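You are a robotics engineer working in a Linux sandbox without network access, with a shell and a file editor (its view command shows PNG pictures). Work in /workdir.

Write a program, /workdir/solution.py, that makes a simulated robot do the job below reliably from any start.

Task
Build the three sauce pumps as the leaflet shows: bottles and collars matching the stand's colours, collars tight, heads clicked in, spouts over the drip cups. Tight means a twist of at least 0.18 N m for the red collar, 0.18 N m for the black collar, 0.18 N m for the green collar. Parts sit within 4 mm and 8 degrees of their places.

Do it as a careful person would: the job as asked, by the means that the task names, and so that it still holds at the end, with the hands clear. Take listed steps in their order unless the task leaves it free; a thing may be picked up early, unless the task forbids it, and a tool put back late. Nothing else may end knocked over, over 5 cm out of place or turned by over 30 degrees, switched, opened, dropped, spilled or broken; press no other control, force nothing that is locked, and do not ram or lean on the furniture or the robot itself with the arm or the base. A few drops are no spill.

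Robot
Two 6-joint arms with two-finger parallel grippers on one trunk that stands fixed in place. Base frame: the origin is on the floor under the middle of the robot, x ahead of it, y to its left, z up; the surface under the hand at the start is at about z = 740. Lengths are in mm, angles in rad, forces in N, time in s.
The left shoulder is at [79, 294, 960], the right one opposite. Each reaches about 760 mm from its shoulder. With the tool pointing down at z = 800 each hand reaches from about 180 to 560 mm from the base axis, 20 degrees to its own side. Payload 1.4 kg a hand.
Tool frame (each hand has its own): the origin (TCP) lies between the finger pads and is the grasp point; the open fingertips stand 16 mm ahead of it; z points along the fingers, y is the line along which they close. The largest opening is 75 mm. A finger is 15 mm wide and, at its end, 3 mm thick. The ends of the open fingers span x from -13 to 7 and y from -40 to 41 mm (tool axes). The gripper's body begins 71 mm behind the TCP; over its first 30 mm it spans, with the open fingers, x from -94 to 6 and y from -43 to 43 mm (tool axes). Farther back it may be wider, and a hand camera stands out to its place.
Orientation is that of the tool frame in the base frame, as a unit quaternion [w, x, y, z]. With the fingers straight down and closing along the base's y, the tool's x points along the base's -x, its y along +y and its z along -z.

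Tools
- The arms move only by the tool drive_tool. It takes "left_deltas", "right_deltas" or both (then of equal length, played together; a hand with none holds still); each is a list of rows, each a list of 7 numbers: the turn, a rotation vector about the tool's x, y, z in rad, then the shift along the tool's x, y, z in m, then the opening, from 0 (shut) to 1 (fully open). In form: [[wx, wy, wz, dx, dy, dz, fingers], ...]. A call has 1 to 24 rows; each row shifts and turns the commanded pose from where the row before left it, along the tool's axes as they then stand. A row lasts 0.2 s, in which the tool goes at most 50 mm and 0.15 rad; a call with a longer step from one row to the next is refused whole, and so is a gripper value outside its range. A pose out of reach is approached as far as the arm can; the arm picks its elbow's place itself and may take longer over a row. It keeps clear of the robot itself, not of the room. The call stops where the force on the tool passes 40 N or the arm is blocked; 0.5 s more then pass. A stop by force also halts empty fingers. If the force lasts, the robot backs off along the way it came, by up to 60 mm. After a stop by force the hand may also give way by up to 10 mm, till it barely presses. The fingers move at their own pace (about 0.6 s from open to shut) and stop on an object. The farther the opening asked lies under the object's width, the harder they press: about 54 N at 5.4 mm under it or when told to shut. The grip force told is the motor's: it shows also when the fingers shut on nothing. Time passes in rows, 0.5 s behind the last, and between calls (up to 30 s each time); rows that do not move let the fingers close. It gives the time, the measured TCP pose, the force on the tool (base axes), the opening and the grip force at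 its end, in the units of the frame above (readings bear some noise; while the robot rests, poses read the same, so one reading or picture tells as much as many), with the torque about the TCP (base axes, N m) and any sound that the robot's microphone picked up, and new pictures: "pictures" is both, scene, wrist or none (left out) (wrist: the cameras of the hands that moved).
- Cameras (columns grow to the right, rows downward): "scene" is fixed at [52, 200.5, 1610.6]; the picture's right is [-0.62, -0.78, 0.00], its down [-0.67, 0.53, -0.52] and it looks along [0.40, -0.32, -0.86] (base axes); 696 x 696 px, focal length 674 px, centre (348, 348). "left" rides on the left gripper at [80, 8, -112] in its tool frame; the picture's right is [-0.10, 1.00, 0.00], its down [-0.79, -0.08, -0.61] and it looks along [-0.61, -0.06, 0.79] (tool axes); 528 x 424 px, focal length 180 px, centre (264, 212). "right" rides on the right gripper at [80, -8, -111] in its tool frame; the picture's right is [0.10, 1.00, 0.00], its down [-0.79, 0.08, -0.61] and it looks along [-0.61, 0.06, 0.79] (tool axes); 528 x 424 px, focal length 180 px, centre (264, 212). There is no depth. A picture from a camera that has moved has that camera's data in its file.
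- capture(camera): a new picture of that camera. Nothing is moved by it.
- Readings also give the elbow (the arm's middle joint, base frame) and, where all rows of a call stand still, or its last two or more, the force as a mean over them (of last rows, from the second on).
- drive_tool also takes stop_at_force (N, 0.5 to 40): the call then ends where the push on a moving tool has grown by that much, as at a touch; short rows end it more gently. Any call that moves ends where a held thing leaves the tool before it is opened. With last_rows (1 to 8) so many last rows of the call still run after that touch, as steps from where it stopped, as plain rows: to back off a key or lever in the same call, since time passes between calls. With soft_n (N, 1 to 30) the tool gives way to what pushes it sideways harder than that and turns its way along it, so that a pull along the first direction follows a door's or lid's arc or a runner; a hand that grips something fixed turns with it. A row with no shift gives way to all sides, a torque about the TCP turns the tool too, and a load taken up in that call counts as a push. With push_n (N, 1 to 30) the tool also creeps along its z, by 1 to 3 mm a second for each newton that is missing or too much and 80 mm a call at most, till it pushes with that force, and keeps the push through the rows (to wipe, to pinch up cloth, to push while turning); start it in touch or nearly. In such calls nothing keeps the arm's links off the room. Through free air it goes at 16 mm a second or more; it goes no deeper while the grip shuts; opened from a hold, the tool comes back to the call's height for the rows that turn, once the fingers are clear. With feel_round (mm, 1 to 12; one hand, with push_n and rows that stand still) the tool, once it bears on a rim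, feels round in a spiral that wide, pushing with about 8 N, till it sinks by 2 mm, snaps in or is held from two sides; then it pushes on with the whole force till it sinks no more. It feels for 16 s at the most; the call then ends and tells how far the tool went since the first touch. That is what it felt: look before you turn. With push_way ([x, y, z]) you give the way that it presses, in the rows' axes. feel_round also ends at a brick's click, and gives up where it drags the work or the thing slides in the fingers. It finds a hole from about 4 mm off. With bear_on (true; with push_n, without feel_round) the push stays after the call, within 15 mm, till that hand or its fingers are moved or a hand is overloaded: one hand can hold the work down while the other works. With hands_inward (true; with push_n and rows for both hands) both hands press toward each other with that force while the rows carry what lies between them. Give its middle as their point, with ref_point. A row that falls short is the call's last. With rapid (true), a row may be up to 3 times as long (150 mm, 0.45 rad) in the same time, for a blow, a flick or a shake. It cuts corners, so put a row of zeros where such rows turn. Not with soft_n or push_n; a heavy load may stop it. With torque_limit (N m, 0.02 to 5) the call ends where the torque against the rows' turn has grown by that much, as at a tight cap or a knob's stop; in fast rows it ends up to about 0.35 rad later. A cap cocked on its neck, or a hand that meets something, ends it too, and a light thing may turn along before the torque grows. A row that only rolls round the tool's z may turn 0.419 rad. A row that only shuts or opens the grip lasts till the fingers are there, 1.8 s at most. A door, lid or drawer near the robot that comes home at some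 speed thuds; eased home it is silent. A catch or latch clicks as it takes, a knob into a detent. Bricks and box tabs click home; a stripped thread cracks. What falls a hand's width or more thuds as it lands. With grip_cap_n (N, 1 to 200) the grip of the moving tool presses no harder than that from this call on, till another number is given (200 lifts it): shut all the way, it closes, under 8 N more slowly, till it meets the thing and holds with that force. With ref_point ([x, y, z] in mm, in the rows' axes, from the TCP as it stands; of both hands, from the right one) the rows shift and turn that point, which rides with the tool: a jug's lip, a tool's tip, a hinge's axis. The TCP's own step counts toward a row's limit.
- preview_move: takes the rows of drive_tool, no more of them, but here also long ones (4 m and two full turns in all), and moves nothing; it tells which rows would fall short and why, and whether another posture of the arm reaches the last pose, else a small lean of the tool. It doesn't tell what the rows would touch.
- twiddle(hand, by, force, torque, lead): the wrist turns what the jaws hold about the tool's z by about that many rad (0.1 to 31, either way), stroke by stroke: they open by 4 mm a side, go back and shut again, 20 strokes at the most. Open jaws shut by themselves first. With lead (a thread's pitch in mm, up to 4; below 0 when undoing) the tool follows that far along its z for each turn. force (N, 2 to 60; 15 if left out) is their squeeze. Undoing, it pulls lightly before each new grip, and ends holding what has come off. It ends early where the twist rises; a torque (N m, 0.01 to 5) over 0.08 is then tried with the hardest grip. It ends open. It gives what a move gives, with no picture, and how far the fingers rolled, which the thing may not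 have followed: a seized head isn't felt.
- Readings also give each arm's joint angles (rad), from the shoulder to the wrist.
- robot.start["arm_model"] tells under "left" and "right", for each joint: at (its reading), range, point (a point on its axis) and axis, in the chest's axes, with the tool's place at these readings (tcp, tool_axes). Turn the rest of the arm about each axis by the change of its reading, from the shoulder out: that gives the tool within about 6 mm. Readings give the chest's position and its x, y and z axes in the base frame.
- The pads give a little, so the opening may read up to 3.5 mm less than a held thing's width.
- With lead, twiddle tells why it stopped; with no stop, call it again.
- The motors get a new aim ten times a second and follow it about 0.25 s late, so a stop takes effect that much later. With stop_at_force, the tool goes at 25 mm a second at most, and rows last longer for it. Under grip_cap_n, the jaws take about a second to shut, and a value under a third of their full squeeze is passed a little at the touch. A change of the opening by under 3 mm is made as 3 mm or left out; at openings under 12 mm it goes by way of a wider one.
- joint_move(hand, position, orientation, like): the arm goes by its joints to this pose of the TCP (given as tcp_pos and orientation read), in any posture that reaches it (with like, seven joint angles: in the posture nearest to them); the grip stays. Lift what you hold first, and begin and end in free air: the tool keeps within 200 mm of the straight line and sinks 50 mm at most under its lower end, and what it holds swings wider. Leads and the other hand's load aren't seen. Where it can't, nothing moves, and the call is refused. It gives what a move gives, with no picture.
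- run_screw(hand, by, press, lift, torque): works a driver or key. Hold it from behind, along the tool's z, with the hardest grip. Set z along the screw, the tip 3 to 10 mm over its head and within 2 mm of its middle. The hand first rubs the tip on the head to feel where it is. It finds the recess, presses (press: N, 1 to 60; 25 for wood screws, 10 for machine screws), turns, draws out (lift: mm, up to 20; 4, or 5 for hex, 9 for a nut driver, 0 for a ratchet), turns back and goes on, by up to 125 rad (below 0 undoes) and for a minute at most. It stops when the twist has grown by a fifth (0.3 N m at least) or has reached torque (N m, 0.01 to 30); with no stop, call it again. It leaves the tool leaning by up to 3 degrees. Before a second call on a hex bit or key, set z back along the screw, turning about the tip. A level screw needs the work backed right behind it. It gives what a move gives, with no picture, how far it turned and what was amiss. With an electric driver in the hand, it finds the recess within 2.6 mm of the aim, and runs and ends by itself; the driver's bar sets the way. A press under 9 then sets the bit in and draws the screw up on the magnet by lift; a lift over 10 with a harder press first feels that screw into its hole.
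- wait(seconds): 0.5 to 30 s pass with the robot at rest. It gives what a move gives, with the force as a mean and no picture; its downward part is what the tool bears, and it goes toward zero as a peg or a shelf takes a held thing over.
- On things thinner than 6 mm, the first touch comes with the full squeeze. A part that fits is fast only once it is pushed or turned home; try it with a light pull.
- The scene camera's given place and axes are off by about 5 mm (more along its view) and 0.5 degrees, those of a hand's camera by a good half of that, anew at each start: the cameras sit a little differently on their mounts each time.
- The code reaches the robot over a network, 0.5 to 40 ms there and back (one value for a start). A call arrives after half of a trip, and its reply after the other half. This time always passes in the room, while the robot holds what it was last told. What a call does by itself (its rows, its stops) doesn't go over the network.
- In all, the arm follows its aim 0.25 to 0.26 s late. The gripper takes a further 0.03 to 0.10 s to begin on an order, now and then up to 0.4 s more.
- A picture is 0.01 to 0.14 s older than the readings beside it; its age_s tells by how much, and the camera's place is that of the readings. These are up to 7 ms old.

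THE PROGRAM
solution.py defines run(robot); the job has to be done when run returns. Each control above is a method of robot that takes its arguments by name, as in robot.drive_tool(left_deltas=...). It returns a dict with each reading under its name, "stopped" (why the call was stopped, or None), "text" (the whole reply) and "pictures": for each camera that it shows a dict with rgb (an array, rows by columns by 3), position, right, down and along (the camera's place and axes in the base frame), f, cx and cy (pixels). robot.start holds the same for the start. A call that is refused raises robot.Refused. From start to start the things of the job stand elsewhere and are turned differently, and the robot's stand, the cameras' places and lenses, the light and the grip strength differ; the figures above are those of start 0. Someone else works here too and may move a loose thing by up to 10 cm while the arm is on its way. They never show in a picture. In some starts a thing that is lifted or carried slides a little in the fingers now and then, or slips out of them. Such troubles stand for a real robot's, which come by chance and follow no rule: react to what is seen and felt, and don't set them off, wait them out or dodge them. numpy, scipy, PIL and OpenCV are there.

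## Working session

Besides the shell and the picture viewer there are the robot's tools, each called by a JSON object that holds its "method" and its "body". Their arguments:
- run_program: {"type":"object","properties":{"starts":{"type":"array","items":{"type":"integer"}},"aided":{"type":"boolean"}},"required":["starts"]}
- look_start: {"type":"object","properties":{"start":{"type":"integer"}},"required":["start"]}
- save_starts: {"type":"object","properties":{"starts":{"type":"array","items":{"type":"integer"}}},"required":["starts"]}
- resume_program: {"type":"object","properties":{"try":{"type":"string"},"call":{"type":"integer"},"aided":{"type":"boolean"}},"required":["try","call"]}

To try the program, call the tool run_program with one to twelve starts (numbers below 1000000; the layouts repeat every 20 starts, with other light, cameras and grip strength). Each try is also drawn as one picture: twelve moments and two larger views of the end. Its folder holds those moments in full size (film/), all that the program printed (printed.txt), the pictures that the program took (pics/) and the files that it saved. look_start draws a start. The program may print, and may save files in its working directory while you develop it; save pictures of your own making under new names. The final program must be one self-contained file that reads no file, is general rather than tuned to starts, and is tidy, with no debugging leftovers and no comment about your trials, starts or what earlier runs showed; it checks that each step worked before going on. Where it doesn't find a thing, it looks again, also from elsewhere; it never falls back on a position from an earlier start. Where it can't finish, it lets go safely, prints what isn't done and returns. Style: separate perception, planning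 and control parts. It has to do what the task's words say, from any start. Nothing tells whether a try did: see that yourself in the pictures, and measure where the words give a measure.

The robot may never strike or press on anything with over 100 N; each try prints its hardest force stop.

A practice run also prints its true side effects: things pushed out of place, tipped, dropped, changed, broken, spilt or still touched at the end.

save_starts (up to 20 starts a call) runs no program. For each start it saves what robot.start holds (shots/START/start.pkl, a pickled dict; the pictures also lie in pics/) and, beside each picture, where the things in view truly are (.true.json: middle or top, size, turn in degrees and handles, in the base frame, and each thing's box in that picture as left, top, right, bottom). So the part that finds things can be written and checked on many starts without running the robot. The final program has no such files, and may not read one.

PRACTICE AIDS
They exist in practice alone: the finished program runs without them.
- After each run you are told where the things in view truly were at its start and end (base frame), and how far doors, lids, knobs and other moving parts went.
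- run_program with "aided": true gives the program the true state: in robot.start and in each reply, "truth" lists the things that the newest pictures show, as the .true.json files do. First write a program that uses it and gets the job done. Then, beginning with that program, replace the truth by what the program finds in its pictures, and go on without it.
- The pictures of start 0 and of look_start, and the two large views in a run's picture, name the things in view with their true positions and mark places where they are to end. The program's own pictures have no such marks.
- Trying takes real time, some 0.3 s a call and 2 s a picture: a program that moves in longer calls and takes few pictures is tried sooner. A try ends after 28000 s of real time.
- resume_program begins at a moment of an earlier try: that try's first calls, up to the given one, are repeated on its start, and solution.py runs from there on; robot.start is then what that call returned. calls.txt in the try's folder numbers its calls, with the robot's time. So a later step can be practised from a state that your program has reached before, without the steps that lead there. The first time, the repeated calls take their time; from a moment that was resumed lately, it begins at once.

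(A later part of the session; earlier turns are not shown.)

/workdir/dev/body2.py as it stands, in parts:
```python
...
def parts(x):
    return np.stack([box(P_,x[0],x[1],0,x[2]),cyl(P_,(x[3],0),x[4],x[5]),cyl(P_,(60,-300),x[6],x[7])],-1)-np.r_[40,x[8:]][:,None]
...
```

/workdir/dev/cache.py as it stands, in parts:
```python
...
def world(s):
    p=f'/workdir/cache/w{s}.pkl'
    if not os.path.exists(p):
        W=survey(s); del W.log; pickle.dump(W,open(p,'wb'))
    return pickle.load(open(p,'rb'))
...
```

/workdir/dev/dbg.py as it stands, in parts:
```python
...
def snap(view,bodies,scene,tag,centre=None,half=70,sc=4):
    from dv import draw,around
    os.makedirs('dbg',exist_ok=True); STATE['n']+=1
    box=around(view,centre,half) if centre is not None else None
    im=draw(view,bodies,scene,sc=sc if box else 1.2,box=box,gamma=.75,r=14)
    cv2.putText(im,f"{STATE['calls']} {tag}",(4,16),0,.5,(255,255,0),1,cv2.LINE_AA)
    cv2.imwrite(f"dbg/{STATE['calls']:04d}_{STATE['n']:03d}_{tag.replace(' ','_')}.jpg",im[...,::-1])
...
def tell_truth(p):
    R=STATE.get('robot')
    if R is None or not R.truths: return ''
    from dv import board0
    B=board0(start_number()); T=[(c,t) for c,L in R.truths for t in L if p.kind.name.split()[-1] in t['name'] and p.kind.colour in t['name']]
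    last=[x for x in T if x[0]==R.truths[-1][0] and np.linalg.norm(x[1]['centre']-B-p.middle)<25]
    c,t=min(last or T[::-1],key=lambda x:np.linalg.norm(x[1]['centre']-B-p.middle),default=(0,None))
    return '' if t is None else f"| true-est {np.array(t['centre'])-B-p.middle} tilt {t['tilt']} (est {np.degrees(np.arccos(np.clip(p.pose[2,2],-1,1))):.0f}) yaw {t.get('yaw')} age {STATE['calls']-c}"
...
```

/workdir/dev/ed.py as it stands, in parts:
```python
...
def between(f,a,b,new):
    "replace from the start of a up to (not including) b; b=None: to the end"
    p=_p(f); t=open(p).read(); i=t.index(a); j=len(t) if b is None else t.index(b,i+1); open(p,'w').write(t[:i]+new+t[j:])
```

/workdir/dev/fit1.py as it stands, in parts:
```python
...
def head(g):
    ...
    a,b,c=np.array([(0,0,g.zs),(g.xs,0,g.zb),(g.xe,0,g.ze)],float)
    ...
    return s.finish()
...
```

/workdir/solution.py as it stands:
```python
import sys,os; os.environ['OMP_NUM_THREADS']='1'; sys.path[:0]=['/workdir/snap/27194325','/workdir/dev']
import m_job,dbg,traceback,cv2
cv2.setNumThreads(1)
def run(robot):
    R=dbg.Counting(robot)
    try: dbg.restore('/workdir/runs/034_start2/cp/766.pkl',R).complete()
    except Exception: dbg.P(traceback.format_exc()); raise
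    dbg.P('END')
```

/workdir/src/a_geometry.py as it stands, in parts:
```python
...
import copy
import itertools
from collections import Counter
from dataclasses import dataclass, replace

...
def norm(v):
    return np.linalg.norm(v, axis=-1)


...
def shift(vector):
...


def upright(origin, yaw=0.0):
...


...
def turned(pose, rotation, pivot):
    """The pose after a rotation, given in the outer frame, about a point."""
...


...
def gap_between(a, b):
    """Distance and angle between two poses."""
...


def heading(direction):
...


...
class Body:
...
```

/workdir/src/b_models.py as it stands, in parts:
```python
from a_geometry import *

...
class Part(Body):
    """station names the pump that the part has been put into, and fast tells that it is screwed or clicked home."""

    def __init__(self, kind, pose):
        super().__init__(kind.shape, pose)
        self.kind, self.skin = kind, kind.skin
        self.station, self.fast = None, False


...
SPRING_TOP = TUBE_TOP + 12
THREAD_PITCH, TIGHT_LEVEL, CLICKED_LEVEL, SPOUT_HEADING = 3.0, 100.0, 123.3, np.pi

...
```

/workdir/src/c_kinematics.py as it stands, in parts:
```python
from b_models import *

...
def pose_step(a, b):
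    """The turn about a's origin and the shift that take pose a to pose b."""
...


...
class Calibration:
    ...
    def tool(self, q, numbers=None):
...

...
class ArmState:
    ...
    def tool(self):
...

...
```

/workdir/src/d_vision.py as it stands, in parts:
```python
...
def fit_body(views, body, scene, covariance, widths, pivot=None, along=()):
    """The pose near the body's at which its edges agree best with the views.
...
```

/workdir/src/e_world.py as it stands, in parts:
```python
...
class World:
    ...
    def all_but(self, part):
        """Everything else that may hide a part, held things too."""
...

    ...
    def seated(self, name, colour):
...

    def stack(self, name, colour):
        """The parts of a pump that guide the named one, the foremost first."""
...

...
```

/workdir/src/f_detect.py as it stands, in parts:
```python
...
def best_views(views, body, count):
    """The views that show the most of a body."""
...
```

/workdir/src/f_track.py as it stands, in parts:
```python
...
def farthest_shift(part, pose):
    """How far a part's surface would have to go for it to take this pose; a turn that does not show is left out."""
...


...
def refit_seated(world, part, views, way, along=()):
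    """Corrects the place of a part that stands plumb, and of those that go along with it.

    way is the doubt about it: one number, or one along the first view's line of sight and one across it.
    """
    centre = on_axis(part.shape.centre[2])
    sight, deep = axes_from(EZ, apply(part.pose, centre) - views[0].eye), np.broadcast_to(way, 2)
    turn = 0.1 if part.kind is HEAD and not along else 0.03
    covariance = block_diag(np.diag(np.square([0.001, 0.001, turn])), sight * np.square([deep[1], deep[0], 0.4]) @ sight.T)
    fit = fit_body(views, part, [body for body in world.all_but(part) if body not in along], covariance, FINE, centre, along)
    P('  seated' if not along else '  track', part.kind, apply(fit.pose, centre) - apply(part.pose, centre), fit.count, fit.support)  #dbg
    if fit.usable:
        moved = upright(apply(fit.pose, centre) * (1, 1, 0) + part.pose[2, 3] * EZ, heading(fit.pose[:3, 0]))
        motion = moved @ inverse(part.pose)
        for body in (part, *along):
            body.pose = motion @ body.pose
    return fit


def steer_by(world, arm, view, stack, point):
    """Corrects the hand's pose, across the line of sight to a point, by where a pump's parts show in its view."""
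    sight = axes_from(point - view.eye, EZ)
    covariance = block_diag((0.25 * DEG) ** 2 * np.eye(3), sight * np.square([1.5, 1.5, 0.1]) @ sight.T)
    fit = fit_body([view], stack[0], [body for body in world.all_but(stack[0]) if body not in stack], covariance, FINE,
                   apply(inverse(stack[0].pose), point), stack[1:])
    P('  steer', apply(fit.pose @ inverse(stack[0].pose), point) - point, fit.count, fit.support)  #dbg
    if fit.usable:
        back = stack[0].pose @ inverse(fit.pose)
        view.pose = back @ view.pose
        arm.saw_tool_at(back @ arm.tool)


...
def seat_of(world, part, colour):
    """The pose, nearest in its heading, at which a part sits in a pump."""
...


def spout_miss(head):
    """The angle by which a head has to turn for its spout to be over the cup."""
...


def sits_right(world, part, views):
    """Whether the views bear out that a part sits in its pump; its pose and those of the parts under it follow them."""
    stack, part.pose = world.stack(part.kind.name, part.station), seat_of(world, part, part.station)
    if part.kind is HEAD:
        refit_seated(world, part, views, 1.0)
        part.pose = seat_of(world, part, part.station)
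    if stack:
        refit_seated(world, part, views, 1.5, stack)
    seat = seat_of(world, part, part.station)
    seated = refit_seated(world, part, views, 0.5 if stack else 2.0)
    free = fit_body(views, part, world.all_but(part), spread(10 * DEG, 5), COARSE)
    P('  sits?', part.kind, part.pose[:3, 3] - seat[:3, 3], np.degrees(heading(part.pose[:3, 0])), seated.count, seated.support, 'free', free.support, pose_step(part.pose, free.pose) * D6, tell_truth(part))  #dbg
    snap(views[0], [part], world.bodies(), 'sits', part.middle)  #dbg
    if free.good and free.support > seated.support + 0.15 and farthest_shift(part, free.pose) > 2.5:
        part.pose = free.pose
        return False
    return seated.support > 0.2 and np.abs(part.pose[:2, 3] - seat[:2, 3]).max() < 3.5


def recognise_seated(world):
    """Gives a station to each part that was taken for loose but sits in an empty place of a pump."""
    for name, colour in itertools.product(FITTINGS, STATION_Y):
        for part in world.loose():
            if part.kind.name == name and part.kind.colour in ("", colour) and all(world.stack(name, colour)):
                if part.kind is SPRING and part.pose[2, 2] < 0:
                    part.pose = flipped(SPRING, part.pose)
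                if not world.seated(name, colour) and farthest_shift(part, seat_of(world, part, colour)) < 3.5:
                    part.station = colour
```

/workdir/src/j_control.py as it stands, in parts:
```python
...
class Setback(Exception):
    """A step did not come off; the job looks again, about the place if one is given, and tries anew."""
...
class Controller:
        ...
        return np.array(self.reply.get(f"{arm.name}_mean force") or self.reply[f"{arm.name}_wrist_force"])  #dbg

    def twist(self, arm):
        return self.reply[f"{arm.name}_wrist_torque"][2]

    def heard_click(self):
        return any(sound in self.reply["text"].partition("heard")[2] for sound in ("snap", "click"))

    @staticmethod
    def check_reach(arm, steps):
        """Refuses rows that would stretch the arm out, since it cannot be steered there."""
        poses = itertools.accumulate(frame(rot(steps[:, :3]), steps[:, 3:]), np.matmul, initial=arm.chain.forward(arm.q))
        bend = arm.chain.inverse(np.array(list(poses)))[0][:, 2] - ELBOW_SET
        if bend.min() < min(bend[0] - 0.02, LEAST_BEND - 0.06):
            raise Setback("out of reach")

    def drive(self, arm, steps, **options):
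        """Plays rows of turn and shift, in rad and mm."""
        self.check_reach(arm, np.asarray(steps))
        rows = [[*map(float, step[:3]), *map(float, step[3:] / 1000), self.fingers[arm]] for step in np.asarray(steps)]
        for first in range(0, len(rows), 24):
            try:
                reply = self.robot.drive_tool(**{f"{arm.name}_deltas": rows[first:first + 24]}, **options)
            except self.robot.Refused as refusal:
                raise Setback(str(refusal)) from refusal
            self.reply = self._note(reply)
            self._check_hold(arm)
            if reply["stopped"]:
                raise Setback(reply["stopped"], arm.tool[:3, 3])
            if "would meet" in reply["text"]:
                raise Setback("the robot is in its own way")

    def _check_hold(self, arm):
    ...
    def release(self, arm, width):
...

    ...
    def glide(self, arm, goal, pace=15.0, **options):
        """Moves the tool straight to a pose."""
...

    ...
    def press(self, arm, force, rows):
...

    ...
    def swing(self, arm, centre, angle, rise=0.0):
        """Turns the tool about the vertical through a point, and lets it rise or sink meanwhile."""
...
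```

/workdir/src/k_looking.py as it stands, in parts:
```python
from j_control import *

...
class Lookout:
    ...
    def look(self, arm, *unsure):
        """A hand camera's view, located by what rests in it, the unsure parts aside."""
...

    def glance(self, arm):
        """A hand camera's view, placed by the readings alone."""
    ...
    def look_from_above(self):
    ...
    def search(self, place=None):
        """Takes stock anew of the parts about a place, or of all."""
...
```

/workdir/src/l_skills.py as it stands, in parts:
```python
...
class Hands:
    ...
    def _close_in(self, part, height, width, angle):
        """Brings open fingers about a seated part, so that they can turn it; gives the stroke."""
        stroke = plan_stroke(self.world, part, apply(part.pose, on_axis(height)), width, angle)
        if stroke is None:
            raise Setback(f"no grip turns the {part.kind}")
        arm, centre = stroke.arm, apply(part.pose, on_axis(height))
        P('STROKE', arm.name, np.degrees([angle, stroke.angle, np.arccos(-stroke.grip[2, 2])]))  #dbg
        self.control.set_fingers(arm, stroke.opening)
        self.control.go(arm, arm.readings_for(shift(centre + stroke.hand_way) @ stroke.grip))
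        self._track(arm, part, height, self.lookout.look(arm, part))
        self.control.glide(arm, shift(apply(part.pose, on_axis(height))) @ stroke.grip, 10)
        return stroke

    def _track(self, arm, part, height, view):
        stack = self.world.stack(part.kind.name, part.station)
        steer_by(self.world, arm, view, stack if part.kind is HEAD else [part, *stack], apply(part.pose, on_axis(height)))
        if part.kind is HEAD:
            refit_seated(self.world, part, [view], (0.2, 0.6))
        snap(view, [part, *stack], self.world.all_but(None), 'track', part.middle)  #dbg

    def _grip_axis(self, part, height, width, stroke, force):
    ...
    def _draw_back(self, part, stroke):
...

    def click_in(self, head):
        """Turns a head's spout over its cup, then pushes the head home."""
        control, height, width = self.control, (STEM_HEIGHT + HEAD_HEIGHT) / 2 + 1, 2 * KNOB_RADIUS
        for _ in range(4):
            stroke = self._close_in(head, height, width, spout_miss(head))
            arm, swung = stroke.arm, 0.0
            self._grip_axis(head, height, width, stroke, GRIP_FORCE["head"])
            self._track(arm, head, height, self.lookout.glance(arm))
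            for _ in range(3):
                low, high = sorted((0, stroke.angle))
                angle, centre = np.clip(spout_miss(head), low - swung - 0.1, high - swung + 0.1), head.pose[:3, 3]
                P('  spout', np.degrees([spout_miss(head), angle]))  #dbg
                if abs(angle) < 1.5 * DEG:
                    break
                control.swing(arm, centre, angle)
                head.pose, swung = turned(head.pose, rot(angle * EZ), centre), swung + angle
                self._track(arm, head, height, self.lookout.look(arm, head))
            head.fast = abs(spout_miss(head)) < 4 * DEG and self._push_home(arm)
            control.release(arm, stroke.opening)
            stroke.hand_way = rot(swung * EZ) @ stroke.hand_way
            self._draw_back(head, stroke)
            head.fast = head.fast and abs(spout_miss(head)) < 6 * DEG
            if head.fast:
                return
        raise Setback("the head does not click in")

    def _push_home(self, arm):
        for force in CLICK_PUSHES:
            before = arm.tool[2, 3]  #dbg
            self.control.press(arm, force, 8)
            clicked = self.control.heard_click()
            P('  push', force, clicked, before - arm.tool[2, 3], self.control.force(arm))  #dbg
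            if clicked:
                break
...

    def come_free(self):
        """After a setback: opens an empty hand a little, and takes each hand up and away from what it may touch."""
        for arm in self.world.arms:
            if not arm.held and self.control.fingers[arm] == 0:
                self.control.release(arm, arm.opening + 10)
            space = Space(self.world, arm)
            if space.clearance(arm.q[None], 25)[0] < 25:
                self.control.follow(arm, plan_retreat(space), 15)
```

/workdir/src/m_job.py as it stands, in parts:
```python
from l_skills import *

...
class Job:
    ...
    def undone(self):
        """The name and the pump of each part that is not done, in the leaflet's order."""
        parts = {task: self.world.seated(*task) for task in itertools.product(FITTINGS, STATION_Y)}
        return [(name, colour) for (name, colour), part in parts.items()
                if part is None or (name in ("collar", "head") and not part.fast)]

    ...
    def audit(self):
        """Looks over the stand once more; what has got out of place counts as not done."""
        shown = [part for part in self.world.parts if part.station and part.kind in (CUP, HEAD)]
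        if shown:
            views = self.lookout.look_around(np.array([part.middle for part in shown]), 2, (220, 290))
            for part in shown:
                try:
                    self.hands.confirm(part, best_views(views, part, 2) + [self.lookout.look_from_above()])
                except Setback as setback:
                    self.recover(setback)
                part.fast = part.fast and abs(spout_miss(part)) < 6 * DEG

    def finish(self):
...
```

View /workdir/runs/035_start2/film.png

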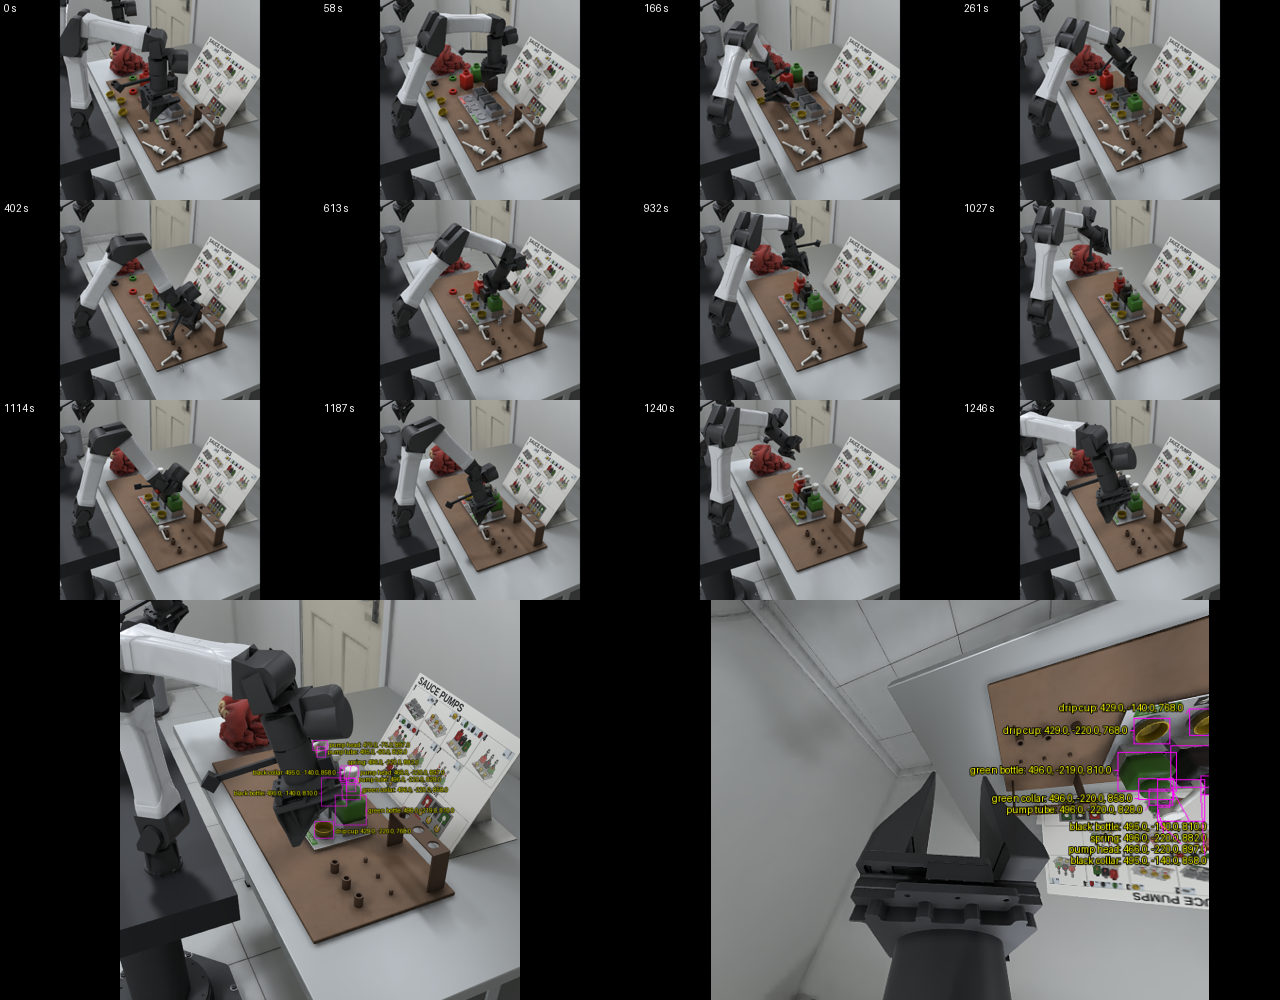

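```bash
cd /workdir; grep -E "TASK|SETBACK|STROKE|spout|push|relaxed|sits|ENTERED|seated head" runs/035_start2/out.txt | cut -c1-200; grep -i heard runs/035_start2/replies.txt | cut -c1-200
```

```text
[ 766     0s cpu   1] TASK head red place
[ 788  1012s cpu   5]   ENTERED 17.06 of 22.9 aimed [0. 0. 0.] | true-est [ 1.77  1.76 22.03] tilt 1 (est 0) yaw 170.0 age 1
[ 796  1018s cpu   6]   seated head [-0.5   0.11  0.15] 108 0.21
[ 796  1018s cpu   6]   seated head [ 0.03  0.35 -0.04] 116 0.24
[ 796  1018s cpu   6]   sits? head [0.03 0.35 0.  ] 79.43 116 0.24 free 0.44 [ -6.43 -11.52  11.15   3.48  -1.97   2.86] | true-est [-24.03  -3.19  -0.88] tilt 8 (est 0) yaw -147.0 age 0
[ 800  1026s cpu   6]   seated head [1.11 0.48 0.35] 93 0.09
[ 800  1026s cpu   6]   seated head [ 0.16  0.04 -0.21] 93 0.14
[ 800  1026s cpu   6]   sits? head [0. 0. 0.] 91.09 93 0.14 free 0.15 [ -7.39 -15.64  13.9   10.39  -3.43   2.15] | true-est [-14.23  -7.22  -2.25] tilt 4 (est 0) yaw -143.0 age 0
[ 800  1026s cpu   6] SETBACK the head does not sit right [ 52.23 110.22 149.25]
[ 814  1056s cpu   8] TASK head red fasten
[ 814  1056s cpu   8] STROKE left [88.91 88.91 50.  ]
[ 817  1063s cpu   8]   seated head [-0.13  0.04 -0.64] 48 0.51
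[ 819  1064s cpu   8]   seated head [-0.07  0.   -0.68] 32 0.33
[ 823  1068s cpu   8]   seated head [-0.35 -0.01 -0.35] 28 0.26
[ 823  1068s cpu   8]   spout [87.9 87.9]
[ 825  1071s cpu   9]   seated head [-0.03  0.41 -0.78] 30 0.39
[ 825  1071s cpu   9]   spout [-0.34 -0.34]
[ 826  1073s cpu   9]   push 17 True 5.52 [-1.92 -1.79 12.17]
[ 827  1075s cpu   9]   relaxed 3.56 [-5.59  4.42  5.9 ]
[ 832  1078s cpu   9]   seated head [ 2.8  -0.86  1.15] 41 0.45
[ 832  1078s cpu   9]   seated head [0.74 0.25 1.33] 46 0.36
[ 832  1078s cpu   9]   sits? head [0.74 0.25 0.  ] 179.75 46 0.36 free 0.48 [0.88 3.22 4.76 2.36 0.65 0.52] | true-est [  4.16 -15.66   1.45] tilt 0 (est 0) yaw -57.0 age 0
[ 832  1078s cpu   9] TASK head black place
[ 859  1107s cpu  12]   ENTERED 19.93 of 22.9 aimed [0. 0. 0.] | true-est [-1.78  1.05 25.79] tilt 2 (est 0) yaw -120.0 age 1
[ 867  1114s cpu  12]   seated head [ 1.01 -0.87  0.11] 45 0.31
[ 867  1114s cpu  12]   seated head [-0.47  0.45 -0.  ] 51 0.34
[ 867  1114s cpu  12]   sits? head [-0.47  0.45  0.  ] 161.27 51 0.34 free 0.52 [  2.53 -13.37  -9.77   4.62  -4.86   3.37] | true-est [ 2.37  5.27 29.95] tilt 2 (est 0) yaw -120.0 age 9
[ 871  1123s cpu  13]   seated head [-0.42  0.25 -0.29] 106 0.34
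[ 871  1123s cpu  13]   seated head [-0.45  0.31 -0.34] 104 0.33
[ 871  1123s cpu  13]   sits? head [-0.45  0.31  0.  ] 150.69 104 0.33 free 0.3 [-0.27 -1.45 -2.97  1.    0.03 -0.4 ] | true-est [ 0.09  0.67 28.75] tilt 2 (est 0) yaw -120.0 age 13
[ 871  1123s cpu  13] TASK head black fasten
[ 871  1123s cpu  13] STROKE right [29.31 29.31 20.  ]
[ 874  1127s cpu  13]   seated head [-0.38 -0.49 -0.11] 52 0.31
[ 876  1129s cpu  13]   seated head [-0.09 -0.15 -0.08] 51 0.21
[ 880  1132s cpu  13]   seated head [ 0.07 -0.02  0.2 ] 52 0.2
[ 880  1132s cpu  13]   spout [31.1 31.1]
[ 882  1134s cpu  14]   seated head [ 0.05  0.34 -0.1 ] 51 0.27
[ 882  1134s cpu  14]   spout [-1.8 -1.8]
[ 884  1134s cpu  14]   seated head [0.04 0.07 0.22] 50 0.27
[ 884  1134s cpu  14]   spout [-2.02 -2.02]
[ 886  1135s cpu  14]   seated head [0.   0.08 0.34] 52 0.3
[ 887  1138s cpu  14]   push 17 True 5.76 [ 0.76  0.88 14.89]
[ 888  1140s cpu  14]   relaxed 3.76 [-5.68 -2.07  5.37]
[ 893  1143s cpu  14]   seated head [0.19 0.66 0.17] 104 0.19
[ 893  1143s cpu  14]   seated head [-0.01  0.05  0.29] 105 0.16
[ 893  1143s cpu  14]   sits? head [0. 0. 0.] 177.47 105 0.16 free 0.4 [-1.46 -8.97 11.98  4.44 -0.21  2.01] | true-est [ 3.06 13.02 32.45] tilt 2 (est 0) yaw -120.0 age 35
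[ 897  1150s cpu  15]   seated head [-0.25  0.26  0.81] 96 0.22
[ 897  1150s cpu  15]   seated head [-0.25  0.11 -0.44] 95 0.28
[ 897  1150s cpu  15]   sits? head [-0.25  0.11  0.  ] -170.24 95 0.28 free 0.24 [ 3.98 -6.16 -1.86  3.89  2.34  2.04] | true-est [ 3.22 19.12 32.45] tilt 2 (est 0) yaw -120.0 age 39
[ 897  1150s cpu  15] STROKE right [-9.76 -9.76 20.  ]
[ 900  1154s cpu  15]   seated head [0.21 0.14 0.65] 59 0.61
[ 902  1156s cpu  15]   seated head [-0.1   0.23  0.65] 58 0.61
[ 906  1159s cpu  16]   seated head [ 0.7  -0.09  0.68] 60 0.48
[ 906  1159s cpu  16]   spout [-18.98 -15.49]
[ 908  1160s cpu  16]   seated head [ 0.88 -0.4   0.95] 60 0.43
[ 908  1160s cpu  16]   spout [-7.5 -0. ]
[ 913  1164s cpu  16]   seated head [1.36 0.1  1.51] 116 0.62
[ 913  1164s cpu  16]   seated head [ 0.68 -0.12  1.55] 114 0.63
[ 913  1164s cpu  16]   sits? head [ 0.68 -0.12 -0.  ] -171.7 114 0.63 free 0.68 [-2.08  0.73  0.51 -0.96 -1.89  2.03] | true-est [ 1.83 18.4  32.45] tilt 2 (est 0) yaw -120.0 age 55
[ 913  1164s cpu  17] STROKE right [-8.3 -8.3 20. ]
[ 916  1167s cpu  17]   seated head [0.48 0.04 0.86] 59 0.65
[ 918  1169s cpu  17]   seated head [ 0.53 -0.03  0.51] 58 0.56
[ 922  1172s cpu  17]   seated head [-0.01  0.12  0.89] 59 0.52
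[ 922  1172s cpu  17]   spout [-9.15 -9.15]
[ 924  1173s cpu  17]   seated head [-0.55  0.21  0.13] 57 0.53
[ 924  1173s cpu  17]   spout [-1.94 -1.94]
[ 926  1174s cpu  17]   seated head [-0.58  0.42  0.34] 59 0.52
[ 926  1174s cpu  17]   spout [0.13 0.13]
[ 927  1176s cpu  17]   push 17 True 2.86 [ 0.91 -0.22 14.83]
[ 928  1178s cpu  17]   relaxed 0.7 [-6.45 -2.16  5.11]
[ 933  1181s cpu  18]   seated head [-1.26  0.41  1.59] 114 0.6
[ 933  1181s cpu  18]   seated head [0.01 0.36 1.68] 114 0.61
[ 933  1181s cpu  18]   sits? head [0.01 0.36 0.  ] 179.7 114 0.61 free 0.68 [-2.99  1.05  0.86 -0.92 -2.4   2.3 ] | true-est [ 4.18 64.84  1.45] tilt 0 (est 0) yaw -57.0 age 0
[ 933  1181s cpu  18] TASK head green place
[ 959  1206s cpu  20]   ENTERED 18.79 of 22.9 aimed [0. 0. 0.] | true-est [ 0.24  1.54 21.69] tilt 1 (est 0) yaw -119.0 age 1
[ 967  1213s cpu  21]   seated head [ 0.57 -1.23 -0.16] 54 0.59
[ 967  1213s cpu  21]   seated head [-0.16 -0.43 -0.49] 52 0.63
[ 967  1213s cpu  21]   sits? head [-0.16 -0.43  0.  ] 141.5 52 0.63 free 0.68 [ 1.29 -2.13 -1.38  0.7  -0.47  0.4 ] | true-est [-0.41  1.44 -1.86] tilt 4 (est 0) yaw -130.0 age 0
[ 967  1213s cpu  21] TASK head green fasten
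[ 967  1213s cpu  21] STROKE right [38.5 38.5 10. ]
[ 970  1219s cpu  21]   seated head [ 0.01  0.26 -0.1 ] 52 0.74
[ 972  1221s cpu  21]   seated head [0.18 0.39 0.17] 53 0.58
[ 976  1224s cpu  21]   seated head [ 0.01 -0.22 -0.05] 48 0.56
[ 976  1224s cpu  21]   spout [39.6 39.6]
[ 978  1226s cpu  21]   seated head [-0.02 -0.1  -0.19] 56 0.6
[ 978  1226s cpu  21]   spout [-0.08 -0.08]
[ 979  1228s cpu  21]   push 17 True 5.03 [ 3.77  0.6  14.89]
[ 980  1230s cpu  21]   relaxed 3.38 [-4.75 -0.99  5.31]
[ 985  1233s cpu  22]   seated head [-0.85  0.83  1.75] 106 0.61
[ 985  1233s cpu  22]   seated head [-0.32  0.13  1.73] 106 0.62
[ 985  1233s cpu  22]   sits? head [-0.32  0.13 -0.  ] 179.2 106 0.62 free 0.69 [-2.71  0.2   0.01 -0.55 -2.19  2.61] | true-est [-0.54 -0.47  1.45] tilt 0 (est 0) yaw -91.0 age 0
[ 990  1240s cpu  22]   sits? drip cup [-0.19  0.37  0.  ] 132.09 125 0.65 free 0.67 [ 0.36 -0.11  0.    0.    0.13  0.22] | true-est [ 0.19 -0.37  0.5 ] tilt 0 (est 0) yaw 31.0 age 0
[ 991  1240s cpu  23]   sits? drip cup [-0.05  0.22  0.  ] 119.99 128 0.63 free 0.66 [ 0.39  0.1  -0.   -0.04  0.13  0.13] | true-est [ 0.05 -0.22  0.5 ] tilt 0 (est 0) yaw -81.0 age 0
[ 992  1240s cpu  23]   seated head [-0.39 -0.25  1.77] 154 0.65
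[ 992  1240s cpu  23]   seated head [-0.27 -0.19  1.77] 156 0.65
[ 992  1240s cpu  23]   sits? head [-0.27 -0.19  0.  ] 178.85 156 0.65 free 0.68 [-0.37  0.11 -0.11 -0.14 -0.25  1.95] | true-est [-0.55 -0.26  1.45] tilt 0 (est 0) yaw -91.0 age 0
[ 993  1240s cpu  23]   seated head [1.09 0.45 0.27] 170 0.23
[ 993  1240s cpu  24]   seated head [0.32 0.34 0.26] 172 0.23
[ 993  1240s cpu  24]   sits? head [ 0.32  0.34 -0.  ] -178.2 172 0.23 free 0.31 [ 3.7  10.54  3.83 -7.37  2.3   2.68] | true-est [  3.8  -14.81   1.45] tilt 0 (est 0) yaw -57.0 age 0
[ 994  1240s cpu  24]   seated head [0.34 0.71 1.4 ] 166 0.65
[ 994  1240s cpu  24]   seated head [0.19 0.19 1.39] 165 0.65
[ 994  1240s cpu  24]   sits? head [ 0.19  0.19 -0.  ] 179.99 165 0.65 free 0.7 [-2.21 -0.2  -0.15  0.08 -1.4   1.74] | true-est [ 14.88 -40.36  37.45] tilt 1 (est 0) yaw -119.0 age 44
[ 995  1240s cpu  24]   sits? drip cup [-0.15  0.79  0.  ] 132.25 133 0.69 free 0.71 [ 0.61  0.32 -0.   -0.11  0.18 -0.04] | true-est [0.15 0.21 0.5 ] tilt 0 (est 0) yaw -61.0 age 0
826 drive_tool {'push_n': 17, 'push_way': [0.7640091288356585, -0.004375049356130322, 0.6451905997446875]} | left joints allow a turn about the tool's z of: [2.793, -1.396] heard: snap
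887 drive_tool {'push_n': 17, 'push_way': [0.3387662046788784, 0.002601914878705879, 0.9408669877333523]} | right joints allow a turn about the tool's z of: [1.571, -2.618] heard: snap
907 drive_tool {} | right joints allow a turn about the tool's z of: [2.443, -1.571] heard: pop
909 drive_tool {} | right joints allow a turn about the tool's z of: [2.443, -1.571] heard: snap
923 drive_tool {} | right joints allow a turn about the tool's z of: [2.618, -1.571] heard: pop
927 drive_tool {'push_n': 17, 'push_way': [0.34273610599804794, -0.014384497902326309, 0.9393215891617696]} | right joints allow a turn about the tool's z of: [2.618, -1.571] heard: snap
979 drive_tool {'push_n': 17, 'push_way': [0.17811305988409887, 0.0003638157923830284, 0.9840099621125751]} | right joints allow a turn about the tool's z of: [2.443, -1.571] heard: snap
```

```bash
cd /workdir; dev/e <<'E'
sub('b_models','3.0, 100.0, 123.3, np.pi','3.0, 100.0, 124.9, np.pi')
sub('b_models','''    """station names the pump that the part has been put into, and fast tells that it is screwed or clicked home."""''',
 '''    """station names the pump that the part has been put into, and fast tells that it is screwed or clicked home."""''')
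sub('f_track','''    turn = 0.1 if part.kind is HEAD and not along else 0.03
    covariance = block_diag(np.diag(np.square([0.001, 0.001, turn])),''','''    covariance = block_diag(np.diag(np.square([0.001, 0.001, 0.03])),''')
sub('f_track','def steer_by','''def refit_head(world, head, views, anywhere=True):
    """Turns a seated head to where the views show its spout. Till it is clicked in, it leans and swings freely."""
    scene, covariance = world.all_but(head), np.diag(np.square([0.05, 0.05, 0.15, 0.7, 0.7, 0.8]))
    angles = heading(head.pose[:3, 0]) + (np.arange(24) * 15 * DEG if anywhere else np.zeros(1))
    fit = max((fit_body(views, Body(head.shape, pose), scene, covariance, (4, 2, 1, 0.7), np.zeros(3))
               for pose in upright(head.pose[:3, 3], angles)), key=lambda fit: fit.count * (fit.support - 0.3))
    P('  head', pose_step(head.pose, fit.pose) * D6, 'heading', np.degrees(heading(fit.pose[:3, 0])), fit.count, fit.support, tell_truth(head))  #dbg
    if fit.good:
        head.pose = upright(head.pose[:3, 3], heading(fit.pose[:3, 0]))
    return fit


def steer_by''')
sub('f_track','''    if part.kind is HEAD:
        refit_seated(world, part, views, 1.0)
        part.pose = seat_of(world, part, part.station)
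    if stack:
''','''    if part.kind is HEAD:
        refit_seated(world, stack[0], views, 1.5, stack[1:])
        part.pose = seat_of(world, part, part.station)
        fit = refit_head(world, part, views)
        snap(views[0], [Body(part.shape, fit.pose)], world.all_but(part), 'sits', part.middle)  #dbg
        return fit.support > 0.42 and gap_between(fit.pose, part.pose)[0] < 3.5
    if stack:
''')
sub('f_track','''                if not world.seated(name, colour) and farthest_shift(part, seat_of(world, part, colour)) < 3.5:
''','''                leeway = 12 if part.kind is HEAD else 3.5
                if not world.seated(name, colour) and farthest_shift(part, seat_of(world, part, colour)) < leeway:
''')
between('j_control','    def heard_click','    @staticmethod\n    def check_reach','''    def _listen(self, arm):
        """A head that the hand works on snaps as it goes home, and pops as it comes out again."""
        sounds = re.findall(r"snap|click|pop", self.reply["text"].partition("heard")[2])
        heads = [part for part in self.world.parts if part.kind is HEAD and part.station]
        if sounds and heads:
            min(heads, key=lambda head: norm(head.pose[:3, 3] - arm.tool[:3, 3])).fast = sounds[-1] != "pop"

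''')
sub('j_control','''            self._check_hold(arm)
''','''            self._listen(arm)
            self._check_hold(arm)
''')
sub('a_geometry','import itertools\n','import itertools\nimport re\n')
sub('l_skills','''        self._track(arm, part, height, self.lookout.look(arm, part))
        self.control.glide(arm, shift(apply''','''        self._track(arm, part, height, self.lookout.look(arm, part))
        self.control.glide(arm, shift(apply''')
sub('l_skills','''            refit_seated(self.world, part, [view], (0.2, 0.6))
''','''            part.pose = seat_of(self.world, part, part.station)
            refit_head(self.world, part, [view], anywhere=False)
''')
between('l_skills','    def click_in','    def come_free','''    def click_in(self, head):
        """Turns a head's spout over its cup, as far as one grip allows, and once it is there pushes the head home."""
        control, height, width = self.control, (STEM_HEIGHT + HEAD_HEIGHT) / 2 + 1, 2 * KNOB_RADIUS
        stroke = self._close_in(head, height, width, spout_miss(head))
        arm, swung, (low, high) = stroke.arm, 0.0, sorted((0, stroke.angle))
        self._grip_axis(head, height, width, stroke, GRIP_FORCE["head"])
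        self._track(arm, head, height, self.lookout.glance(arm))
        for _ in range(3):
            angle, centre = np.clip(spout_miss(head), low - swung - 0.2, high - swung + 0.2), head.pose[:3, 3]
            P('  spout', np.degrees([spout_miss(head), angle]))  #dbg
            if abs(angle) < 1.5 * DEG:
                break
            control.swing(arm, centre, angle)
            head.pose, swung = turned(head.pose, rot(angle * EZ), centre), swung + angle
            self._track(arm, head, height, self.lookout.look(arm, head))
        if abs(spout_miss(head)) < 3.5 * DEG:
            self._push_home(arm, head)
        control.release(arm, stroke.opening)
        self._draw_back(head, replace(stroke, hand_way=rot(swung * EZ) @ stroke.hand_way))
        if not is_done(head):
            raise Setback("the head is not clicked in with its spout over the cup")

    def _push_home(self, arm, head):
        for force in CLICK_PUSHES:
            before = arm.tool[2, 3]  #dbg
            self.control.press(arm, force, 8)
            P('  push', force, head.fast, before - arm.tool[2, 3], self.control.force(arm))  #dbg
            if head.fast:
                break
        self.control.press(arm, 1, 8)
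        P('  relaxed', before - arm.tool[2, 3], self.control.force(arm))  #dbg

''')
sub('f_track','def sits_right','''def is_done(part):
    """Whether a part that sits in its pump needs no more work."""
    if part.kind is HEAD:
        return part.fast and abs(spout_miss(part)) < 5 * DEG
    return part.fast or part.kind.name != "collar"


def sits_right''')
sub('m_job','''        return [(name, colour) for (name, colour), part in parts.items()
                if part is None or (name in ("collar", "head") and not part.fast)]''','''        return [task for task, part in parts.items() if part is None or not is_done(part)]''')
sub('m_job','''                part.fast = part.fast and abs(spout_miss(part)) < 6 * DEG
''','')
sub('m_job','''best_views(views, part, 2) + [self.lookout.look_from_above()])''','''best_views(views, part, 2) + [above])''')
sub('m_job','''(220, 290))
''','''(220, 290))
            above = self.lookout.look_from_above()
''')
E
python dev/mk.py dev
free -m
```

```text
               total        used        free      shared  buff/cache   available
Mem:            3984         347        3630          13         241        3637
Swap:              0           0           0
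```

{"method": "run_program", "body": {"starts": [1,2,4,5,12,19], "aided": true}}

```text
start 1: the program ran to its end; ended at 1158 s after 968 calls; force stops 0; side effects: none; picture: runs/036_start1/film.png
truly, at the start (base frame, mm): red bottle middle [535.0, 75.0, 802.0], turned 86.0 degrees; pump tube middle [370.0, -384.0, 762.0], turned -108.0 degrees; spring middle [342.0, -336.0, 768.0], turned 150.0 degrees; drip cup middle [324.0, 85.0, 758.0], turned 168.0 degrees; black bottle middle [600.0, -8.0, 802.0], turned -99.0 degrees; pump tube middle [573.0, -496.0, 762.0], turned -45.0 degrees; spring middle [343.0, -435.0, 768.0], turned 5.0 degrees; drip cup middle [491.0, -67.0, 760.0], turned -12.0 degrees; green bottle middle [624.0, 89.0, 802.0], turned 156.0 degrees; pump tube middle [642.0, -593.0, 762.0], turned -14.0 degrees; spring middle [521.0, -594.0, 768.0], turned -123.0 degrees; drip cup middle [321.0, -38.0, 757.0], turned -165.0 degrees; red collar middle [339.0, -211.0, 758.0], turned 50.0 degrees; pump head middle [421.0, -440.0, 773.0], turned -90.0 degrees; black collar middle [471.0, 8.0, 758.0], turned 105.0 degrees; pump head middle [421.0, -495.0, 773.0], turned -90.0 degrees
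truly, at the end (base frame, mm): red bottle middle [546.0, -159.0, 810.0], turned 0.0 degrees; pump tube middle [547.0, -159.0, 828.0], turned 58.0 degrees; spring middle [547.0, -159.0, 882.0], turned -15.0 degrees; drip cup middle [479.0, -320.0, 768.0], turned -79.0 degrees; black bottle middle [546.0, -241.0, 810.0], turned -90.0 degrees; pump tube middle [546.0, -241.0, 828.0], turned 143.0 degrees; spring middle [547.0, -241.0, 882.0], turned 100.0 degrees; drip cup middle [480.0, -160.0, 768.0], turned -126.0 degrees; green bottle middle [546.0, -321.0, 810.0], turned 90.0 degrees; pump tube middle [546.0, -321.0, 828.0], turned 8.0 degrees; spring middle [546.0, -321.0, 882.0], turned 116.0 degrees; drip cup middle [479.0, -240.0, 768.0], turned -43.0 degrees; red collar middle [546.0, -159.0, 858.0], turned 63.0 degrees; pump head middle [517.0, -240.0, 897.0], turned -91.0 degrees; black collar middle [546.0, -241.0, 858.0], turned -108.0 degrees; pump head middle [517.0, -320.0, 897.0], turned -92.0 degrees
All three pumps are built.

start 2: the program ran to its end; ended at 1397 s after 1091 calls; force stops 0; side effects: none; picture: runs/036_start2/film.png
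truly, at the start (base frame, mm): red bottle middle [466.0, 60.0, 802.0], turned 14.0 degrees; pump tube middle [524.0, -357.0, 761.0], turned 112.0 degrees; spring middle [481.0, -297.0, 768.0], turned -173.0 degrees; drip cup middle [275.0, -116.0, 758.0], turned -102.0 degrees; black bottle middle [579.0, -11.0, 802.0], turned 94.0 degrees; pump tube middle [312.0, -391.0, 762.0], turned 28.0 degrees; spring middle [565.0, -246.0, 768.0], turned -33.0 degrees; drip cup middle [295.0, -22.0, 760.0], turned -147.0 degrees; green bottle middle [547.0, 108.0, 802.0], turned 175.0 degrees; pump tube middle [565.0, -450.0, 816.0], turned -90.0 degrees; spring middle [368.0, -535.0, 758.0], turned 135.0 degrees; drip cup middle [263.0, 63.0, 755.0], turned 157.0 degrees; red collar middle [380.0, 40.0, 758.0], turned -90.0 degrees; pump head middle [400.0, -330.0, 760.0], turned -96.0 degrees; black collar middle [317.0, 164.0, 758.0], turned 12.0 degrees; pump head middle [316.0, -237.0, 760.0], turned 91.0 degrees
truly, at the end (base frame, mm): red bottle middle [496.0, -60.0, 810.0], turned 0.0 degrees; pump tube middle [495.0, -220.0, 828.0], turned 99.0 degrees; drip cup middle [429.0, -140.0, 768.0], turned 28.0 degrees; black bottle middle [496.0, -140.0, 810.0], turned -180.0 degrees; pump tube middle [496.0, -60.0, 828.0], turned 51.0 degrees; spring middle [495.0, -220.0, 882.0], turned -101.0 degrees; green bottle middle [495.0, -220.0, 810.0], turned 88.0 degrees; pump tube middle [495.0, -141.0, 828.0], turned 170.0 degrees; spring middle [497.0, -59.0, 882.0], turned -163.0 degrees; drip cup middle [429.0, -220.0, 768.0], turned -76.0 degrees; pump head middle [466.0, -141.0, 897.0], turned -90.0 degrees; black collar middle [496.0, -140.0, 858.0], turned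 154.0 degrees; pump head middle [467.0, -59.0, 897.0], turned -91.0 degrees; green collar middle [495.0, -220.0, 858.0], turned 13.0 degrees; pump head middle [437.0, 33.0, 760.0], turned -123.0 degrees; red t-shirt middle [443.0, 352.0, 784.0], its own corners (two of the hem, then the upper outer ends) [[451.0, 258.0, 743.0], [424.0, 362.0, 742.0], [571.0, 271.0, 752.0], [383.0, 283.0, 741.0]], the middle of its top edge [475.0, 462.0, 745.0], 12% lying open
Not done: the head of the green pump.

start 4: the program ran to its end; ended at 1202 s after 953 calls; force stops 0; side effects: none; picture: runs/036_start4/film.png
truly, at the start (base frame, mm): red bottle middle [478.0, 79.0, 802.0], turned -90.0 degrees; pump tube middle [641.0, -292.0, 752.0], turned -157.0 degrees; spring middle [498.0, -299.0, 768.0], turned 34.0 degrees; drip cup middle [259.0, -123.0, 750.0], turned 154.0 degrees; black bottle middle [562.0, 43.0, 802.0], turned -28.0 degrees; pump tube middle [520.0, -380.0, 762.0], turned 41.0 degrees; spring middle [363.0, -294.0, 768.0], turned -147.0 degrees; drip cup middle [273.0, 40.0, 757.0], turned -103.0 degrees; green bottle middle [673.0, 142.0, 767.0], turned 5.0 degrees; pump tube middle [443.0, -442.0, 762.0], turned 175.0 degrees; spring middle [350.0, -471.0, 768.0], turned 52.0 degrees; drip cup middle [500.0, 193.0, 760.0], turned -150.0 degrees; red collar middle [349.0, 16.0, 758.0], turned -89.0 degrees; pump head middle [302.0, -247.0, 760.0], turned 110.0 degrees; black collar middle [412.0, 191.0, 758.0], turned 174.0 degrees; pump head middle [332.0, -368.0, 760.0], turned -111.0 degrees
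truly, at the end (base frame, mm): red bottle middle [496.0, -60.0, 810.0], turned 0.0 degrees; pump tube middle [497.0, -60.0, 828.0], turned 176.0 degrees; spring middle [496.0, -220.0, 882.0], turned -104.0 degrees; drip cup middle [429.0, -140.0, 768.0], turned -73.0 degrees; black bottle middle [496.0, -139.0, 810.0], turned -90.0 degrees; pump tube middle [495.0, -220.0, 828.0], turned 76.0 degrees; drip cup middle [429.0, -220.0, 768.0], turned 14.0 degrees; green bottle middle [495.0, -221.0, 810.0], turned 180.0 degrees; pump tube middle [496.0, -139.0, 828.0], turned 113.0 degrees; drip cup middle [429.0, -60.0, 768.0], turned 6.0 degrees; red collar middle [496.0, -60.0, 858.0], turned -148.0 degrees; pump head middle [468.0, -60.0, 897.0], turned -89.0 degrees; black collar middle [496.0, -139.0, 858.0], turned -125.0 degrees; pump head middle [467.0, -139.0, 897.0], turned -90.0 degrees; green collar middle [495.0, -221.0, 858.0], turned 60.0 degrees; pump head middle [466.0, -220.0, 897.0], turned -91.0 degrees
All three pumps are built.

start 5: the program ran to its end; ended at 1333 s after 1119 calls; force stops 0; side effects: none; picture: runs/036_start5/film.png
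truly, at the start (base frame, mm): red bottle middle [443.0, 9.0, 802.0], turned -75.0 degrees; pump tube middle [574.0, -320.0, 762.0], turned 28.0 degrees; spring middle [363.0, -357.0, 768.0], turned -47.0 degrees; drip cup middle [255.0, -173.0, 750.0], turned -115.0 degrees; black bottle middle [576.0, -58.0, 802.0], turned 159.0 degrees; pump tube middle [476.0, -464.0, 761.0], turned -29.0 degrees; spring middle [578.0, -270.0, 768.0], turned 110.0 degrees; drip cup middle [308.0, 79.0, 760.0], turned 65.0 degrees; green bottle middle [569.0, 91.0, 802.0], turned 21.0 degrees; pump tube middle [478.0, -540.0, 762.0], turned 99.0 degrees; spring middle [427.0, -584.0, 768.0], turned 82.0 degrees; drip cup middle [303.0, 2.0, 760.0], turned -2.0 degrees; red collar middle [424.0, -64.0, 758.0], turned -17.0 degrees; pump head middle [366.0, -422.0, 760.0], turned 32.0 degrees; black collar middle [331.0, -152.0, 758.0], turned 35.0 degrees; pump head middle [297.0, -514.0, 755.0], turned -133.0 degrees
truly, at the end (base frame, mm): red bottle middle [496.0, -160.0, 810.0], turned -90.0 degrees; pump tube middle [496.0, -160.0, 828.0], turned 9.0 degrees; spring middle [496.0, -161.0, 882.0], turned 135.0 degrees; drip cup middle [429.0, -320.0, 768.0], turned -71.0 degrees; black bottle middle [494.0, -239.0, 810.0], turned 90.0 degrees; pump tube middle [495.0, -239.0, 828.0], turned 146.0 degrees; spring middle [496.0, -320.0, 882.0], turned 3.0 degrees; drip cup middle [429.0, -160.0, 768.0], turned -126.0 degrees; green bottle middle [494.0, -319.0, 810.0], turned -90.0 degrees; pump tube middle [495.0, -319.0, 828.0], turned 157.0 degrees; spring middle [496.0, -239.0, 882.0], turned -29.0 degrees; drip cup middle [430.0, -239.0, 768.0], turned -146.0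 degrees; red collar middle [496.0, -160.0, 858.0], turned -45.0 degrees; pump head middle [467.0, -160.0, 897.0], turned -91.0 degrees; black collar middle [494.0, -239.0, 858.0], turned 7.0 degrees; pump head middle [466.0, -239.0, 897.0], turned -92.0 degrees
All three pumps are built.

start 12: the program ran to its end; ended at 1298 s after 1113 calls; force stops 0; side effects: none; picture: runs/036_start12/film.png
truly, at the start (base frame, mm): red bottle middle [517.0, 65.0, 802.0], turned 2.0 degrees; pump tube middle [384.0, -270.0, 762.0], turned 169.0 degrees; spring middle [412.0, -367.0, 768.0], turned 125.0 degrees; drip cup middle [635.0, 56.0, 760.0], turned -117.0 degrees; black bottle middle [635.0, -68.0, 802.0], turned -98.0 degrees; pump tube middle [634.0, -228.0, 760.0], turned -54.0 degrees; spring middle [455.0, -321.0, 768.0], turned -35.0 degrees; drip cup middle [365.0, -2.0, 760.0], turned -90.0 degrees; green bottle middle [626.0, 147.0, 802.0], turned 57.0 degrees; pump tube middle [615.0, -450.0, 816.0], turned -90.0 degrees; spring middle [554.0, -484.0, 768.0], turned -61.0 degrees; drip cup middle [317.0, 145.0, 756.0], turned -29.0 degrees; red collar middle [419.0, 85.0, 758.0], turned -157.0 degrees; pump head middle [568.0, -400.0, 760.0], turned -87.0 degrees; black collar middle [305.0, 7.0, 748.0], turned -104.0 degrees; pump head middle [345.0, -355.0, 755.0], turned -140.0 degrees
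truly, at the end (base frame, mm): red bottle middle [546.0, -59.0, 810.0], turned 0.0 degrees; pump tube middle [546.0, -139.0, 828.0], turned 56.0 degrees; spring middle [547.0, -59.0, 882.0], turned 22.0 degrees; drip cup middle [480.0, -60.0, 768.0], turned -120.0 degrees; black bottle middle [546.0, -139.0, 810.0], turned -90.0 degrees; pump tube middle [546.0, -59.0, 828.0], turned 58.0 degrees; spring middle [546.0, -139.0, 882.0], turned -16.0 degrees; drip cup middle [479.0, -140.0, 768.0], turned -78.0 degrees; green bottle middle [546.0, -221.0, 810.0], turned -90.0 degrees; pump tube middle [546.0, -221.0, 828.0], turned -21.0 degrees; spring middle [546.0, -221.0, 882.0], turned -165.0 degrees; drip cup middle [479.0, -219.0, 768.0], turned 119.0 degrees; red collar middle [546.0, -59.0, 858.0], turned -143.0 degrees; pump head middle [517.0, -139.0, 897.0], turned -91.0 degrees; black collar middle [546.0, -139.0, 858.0], turned -31.0 degrees; pump head middle [517.0, -59.0, 897.0], turned -91.0 degrees
All three pumps are built.

start 19: the program ran to its end; ended at 1315 s after 1099 calls; force stops 1, the hardest at 49 N; side effects: none; picture: runs/036_start19/film.png
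truly, at the start (base frame, mm): red bottle middle [517.0, -35.0, 802.0], turned 123.0 degrees; pump tube middle [387.0, -393.0, 762.0], turned 108.0 degrees; spring middle [576.0, -454.0, 768.0], turned 81.0 degrees; drip cup middle [365.0, -180.0, 760.0], turned -90.0 degrees; black bottle middle [537.0, 106.0, 802.0], turned 4.0 degrees; pump tube middle [499.0, -511.0, 765.0], turned 58.0 degrees; spring middle [395.0, -237.0, 768.0], turned -19.0 degrees; drip cup middle [365.0, -102.0, 760.0], turned -90.0 degrees; green bottle middle [687.0, 23.0, 796.0], turned -75.0 degrees; pump tube middle [615.0, -550.0, 816.0], turned -90.0 degrees; spring middle [578.0, -565.0, 768.0], turned 91.0 degrees; drip cup middle [303.0, -26.0, 750.0], turned -121.0 degrees; red collar middle [616.0, -66.0, 758.0], turned -155.0 degrees; pump head middle [347.0, -286.0, 754.0], turned 88.0 degrees; black collar middle [364.0, 104.0, 758.0], turned -15.0 degrees; pump head middle [428.0, -461.0, 760.0], turned 15.0 degrees
truly, at the end (base frame, mm): red bottle middle [546.0, -160.0, 810.0], turned 91.0 degrees; pump tube middle [546.0, -159.0, 828.0], turned 42.0 degrees; spring middle [545.0, -240.0, 882.0], turned -39.0 degrees; drip cup middle [480.0, -160.0, 768.0], turned -45.0 degrees; black bottle middle [545.0, -240.0, 810.0], turned -2.0 degrees; pump tube middle [546.0, -320.0, 828.0], turned 172.0 degrees; spring middle [547.0, -159.0, 882.0], turned 156.0 degrees; drip cup middle [480.0, -240.0, 768.0], turned -26.0 degrees; green bottle middle [546.0, -320.0, 810.0], turned -179.0 degrees; pump tube middle [545.0, -240.0, 828.0], turned -67.0 degrees; spring middle [546.0, -320.0, 882.0], turned 136.0 degrees; drip cup middle [480.0, -320.0, 768.0], turned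 97.0 degrees; red collar middle [546.0, -160.0, 858.0], turned -34.0 degrees; pump head middle [517.0, -320.0, 897.0], turned -91.0 degrees; black collar middle [545.0, -240.0, 858.0], turned -115.0 degrees; pump head middle [516.0, -240.0, 897.0], turned -90.0 degrees
All three pumps are built.
```

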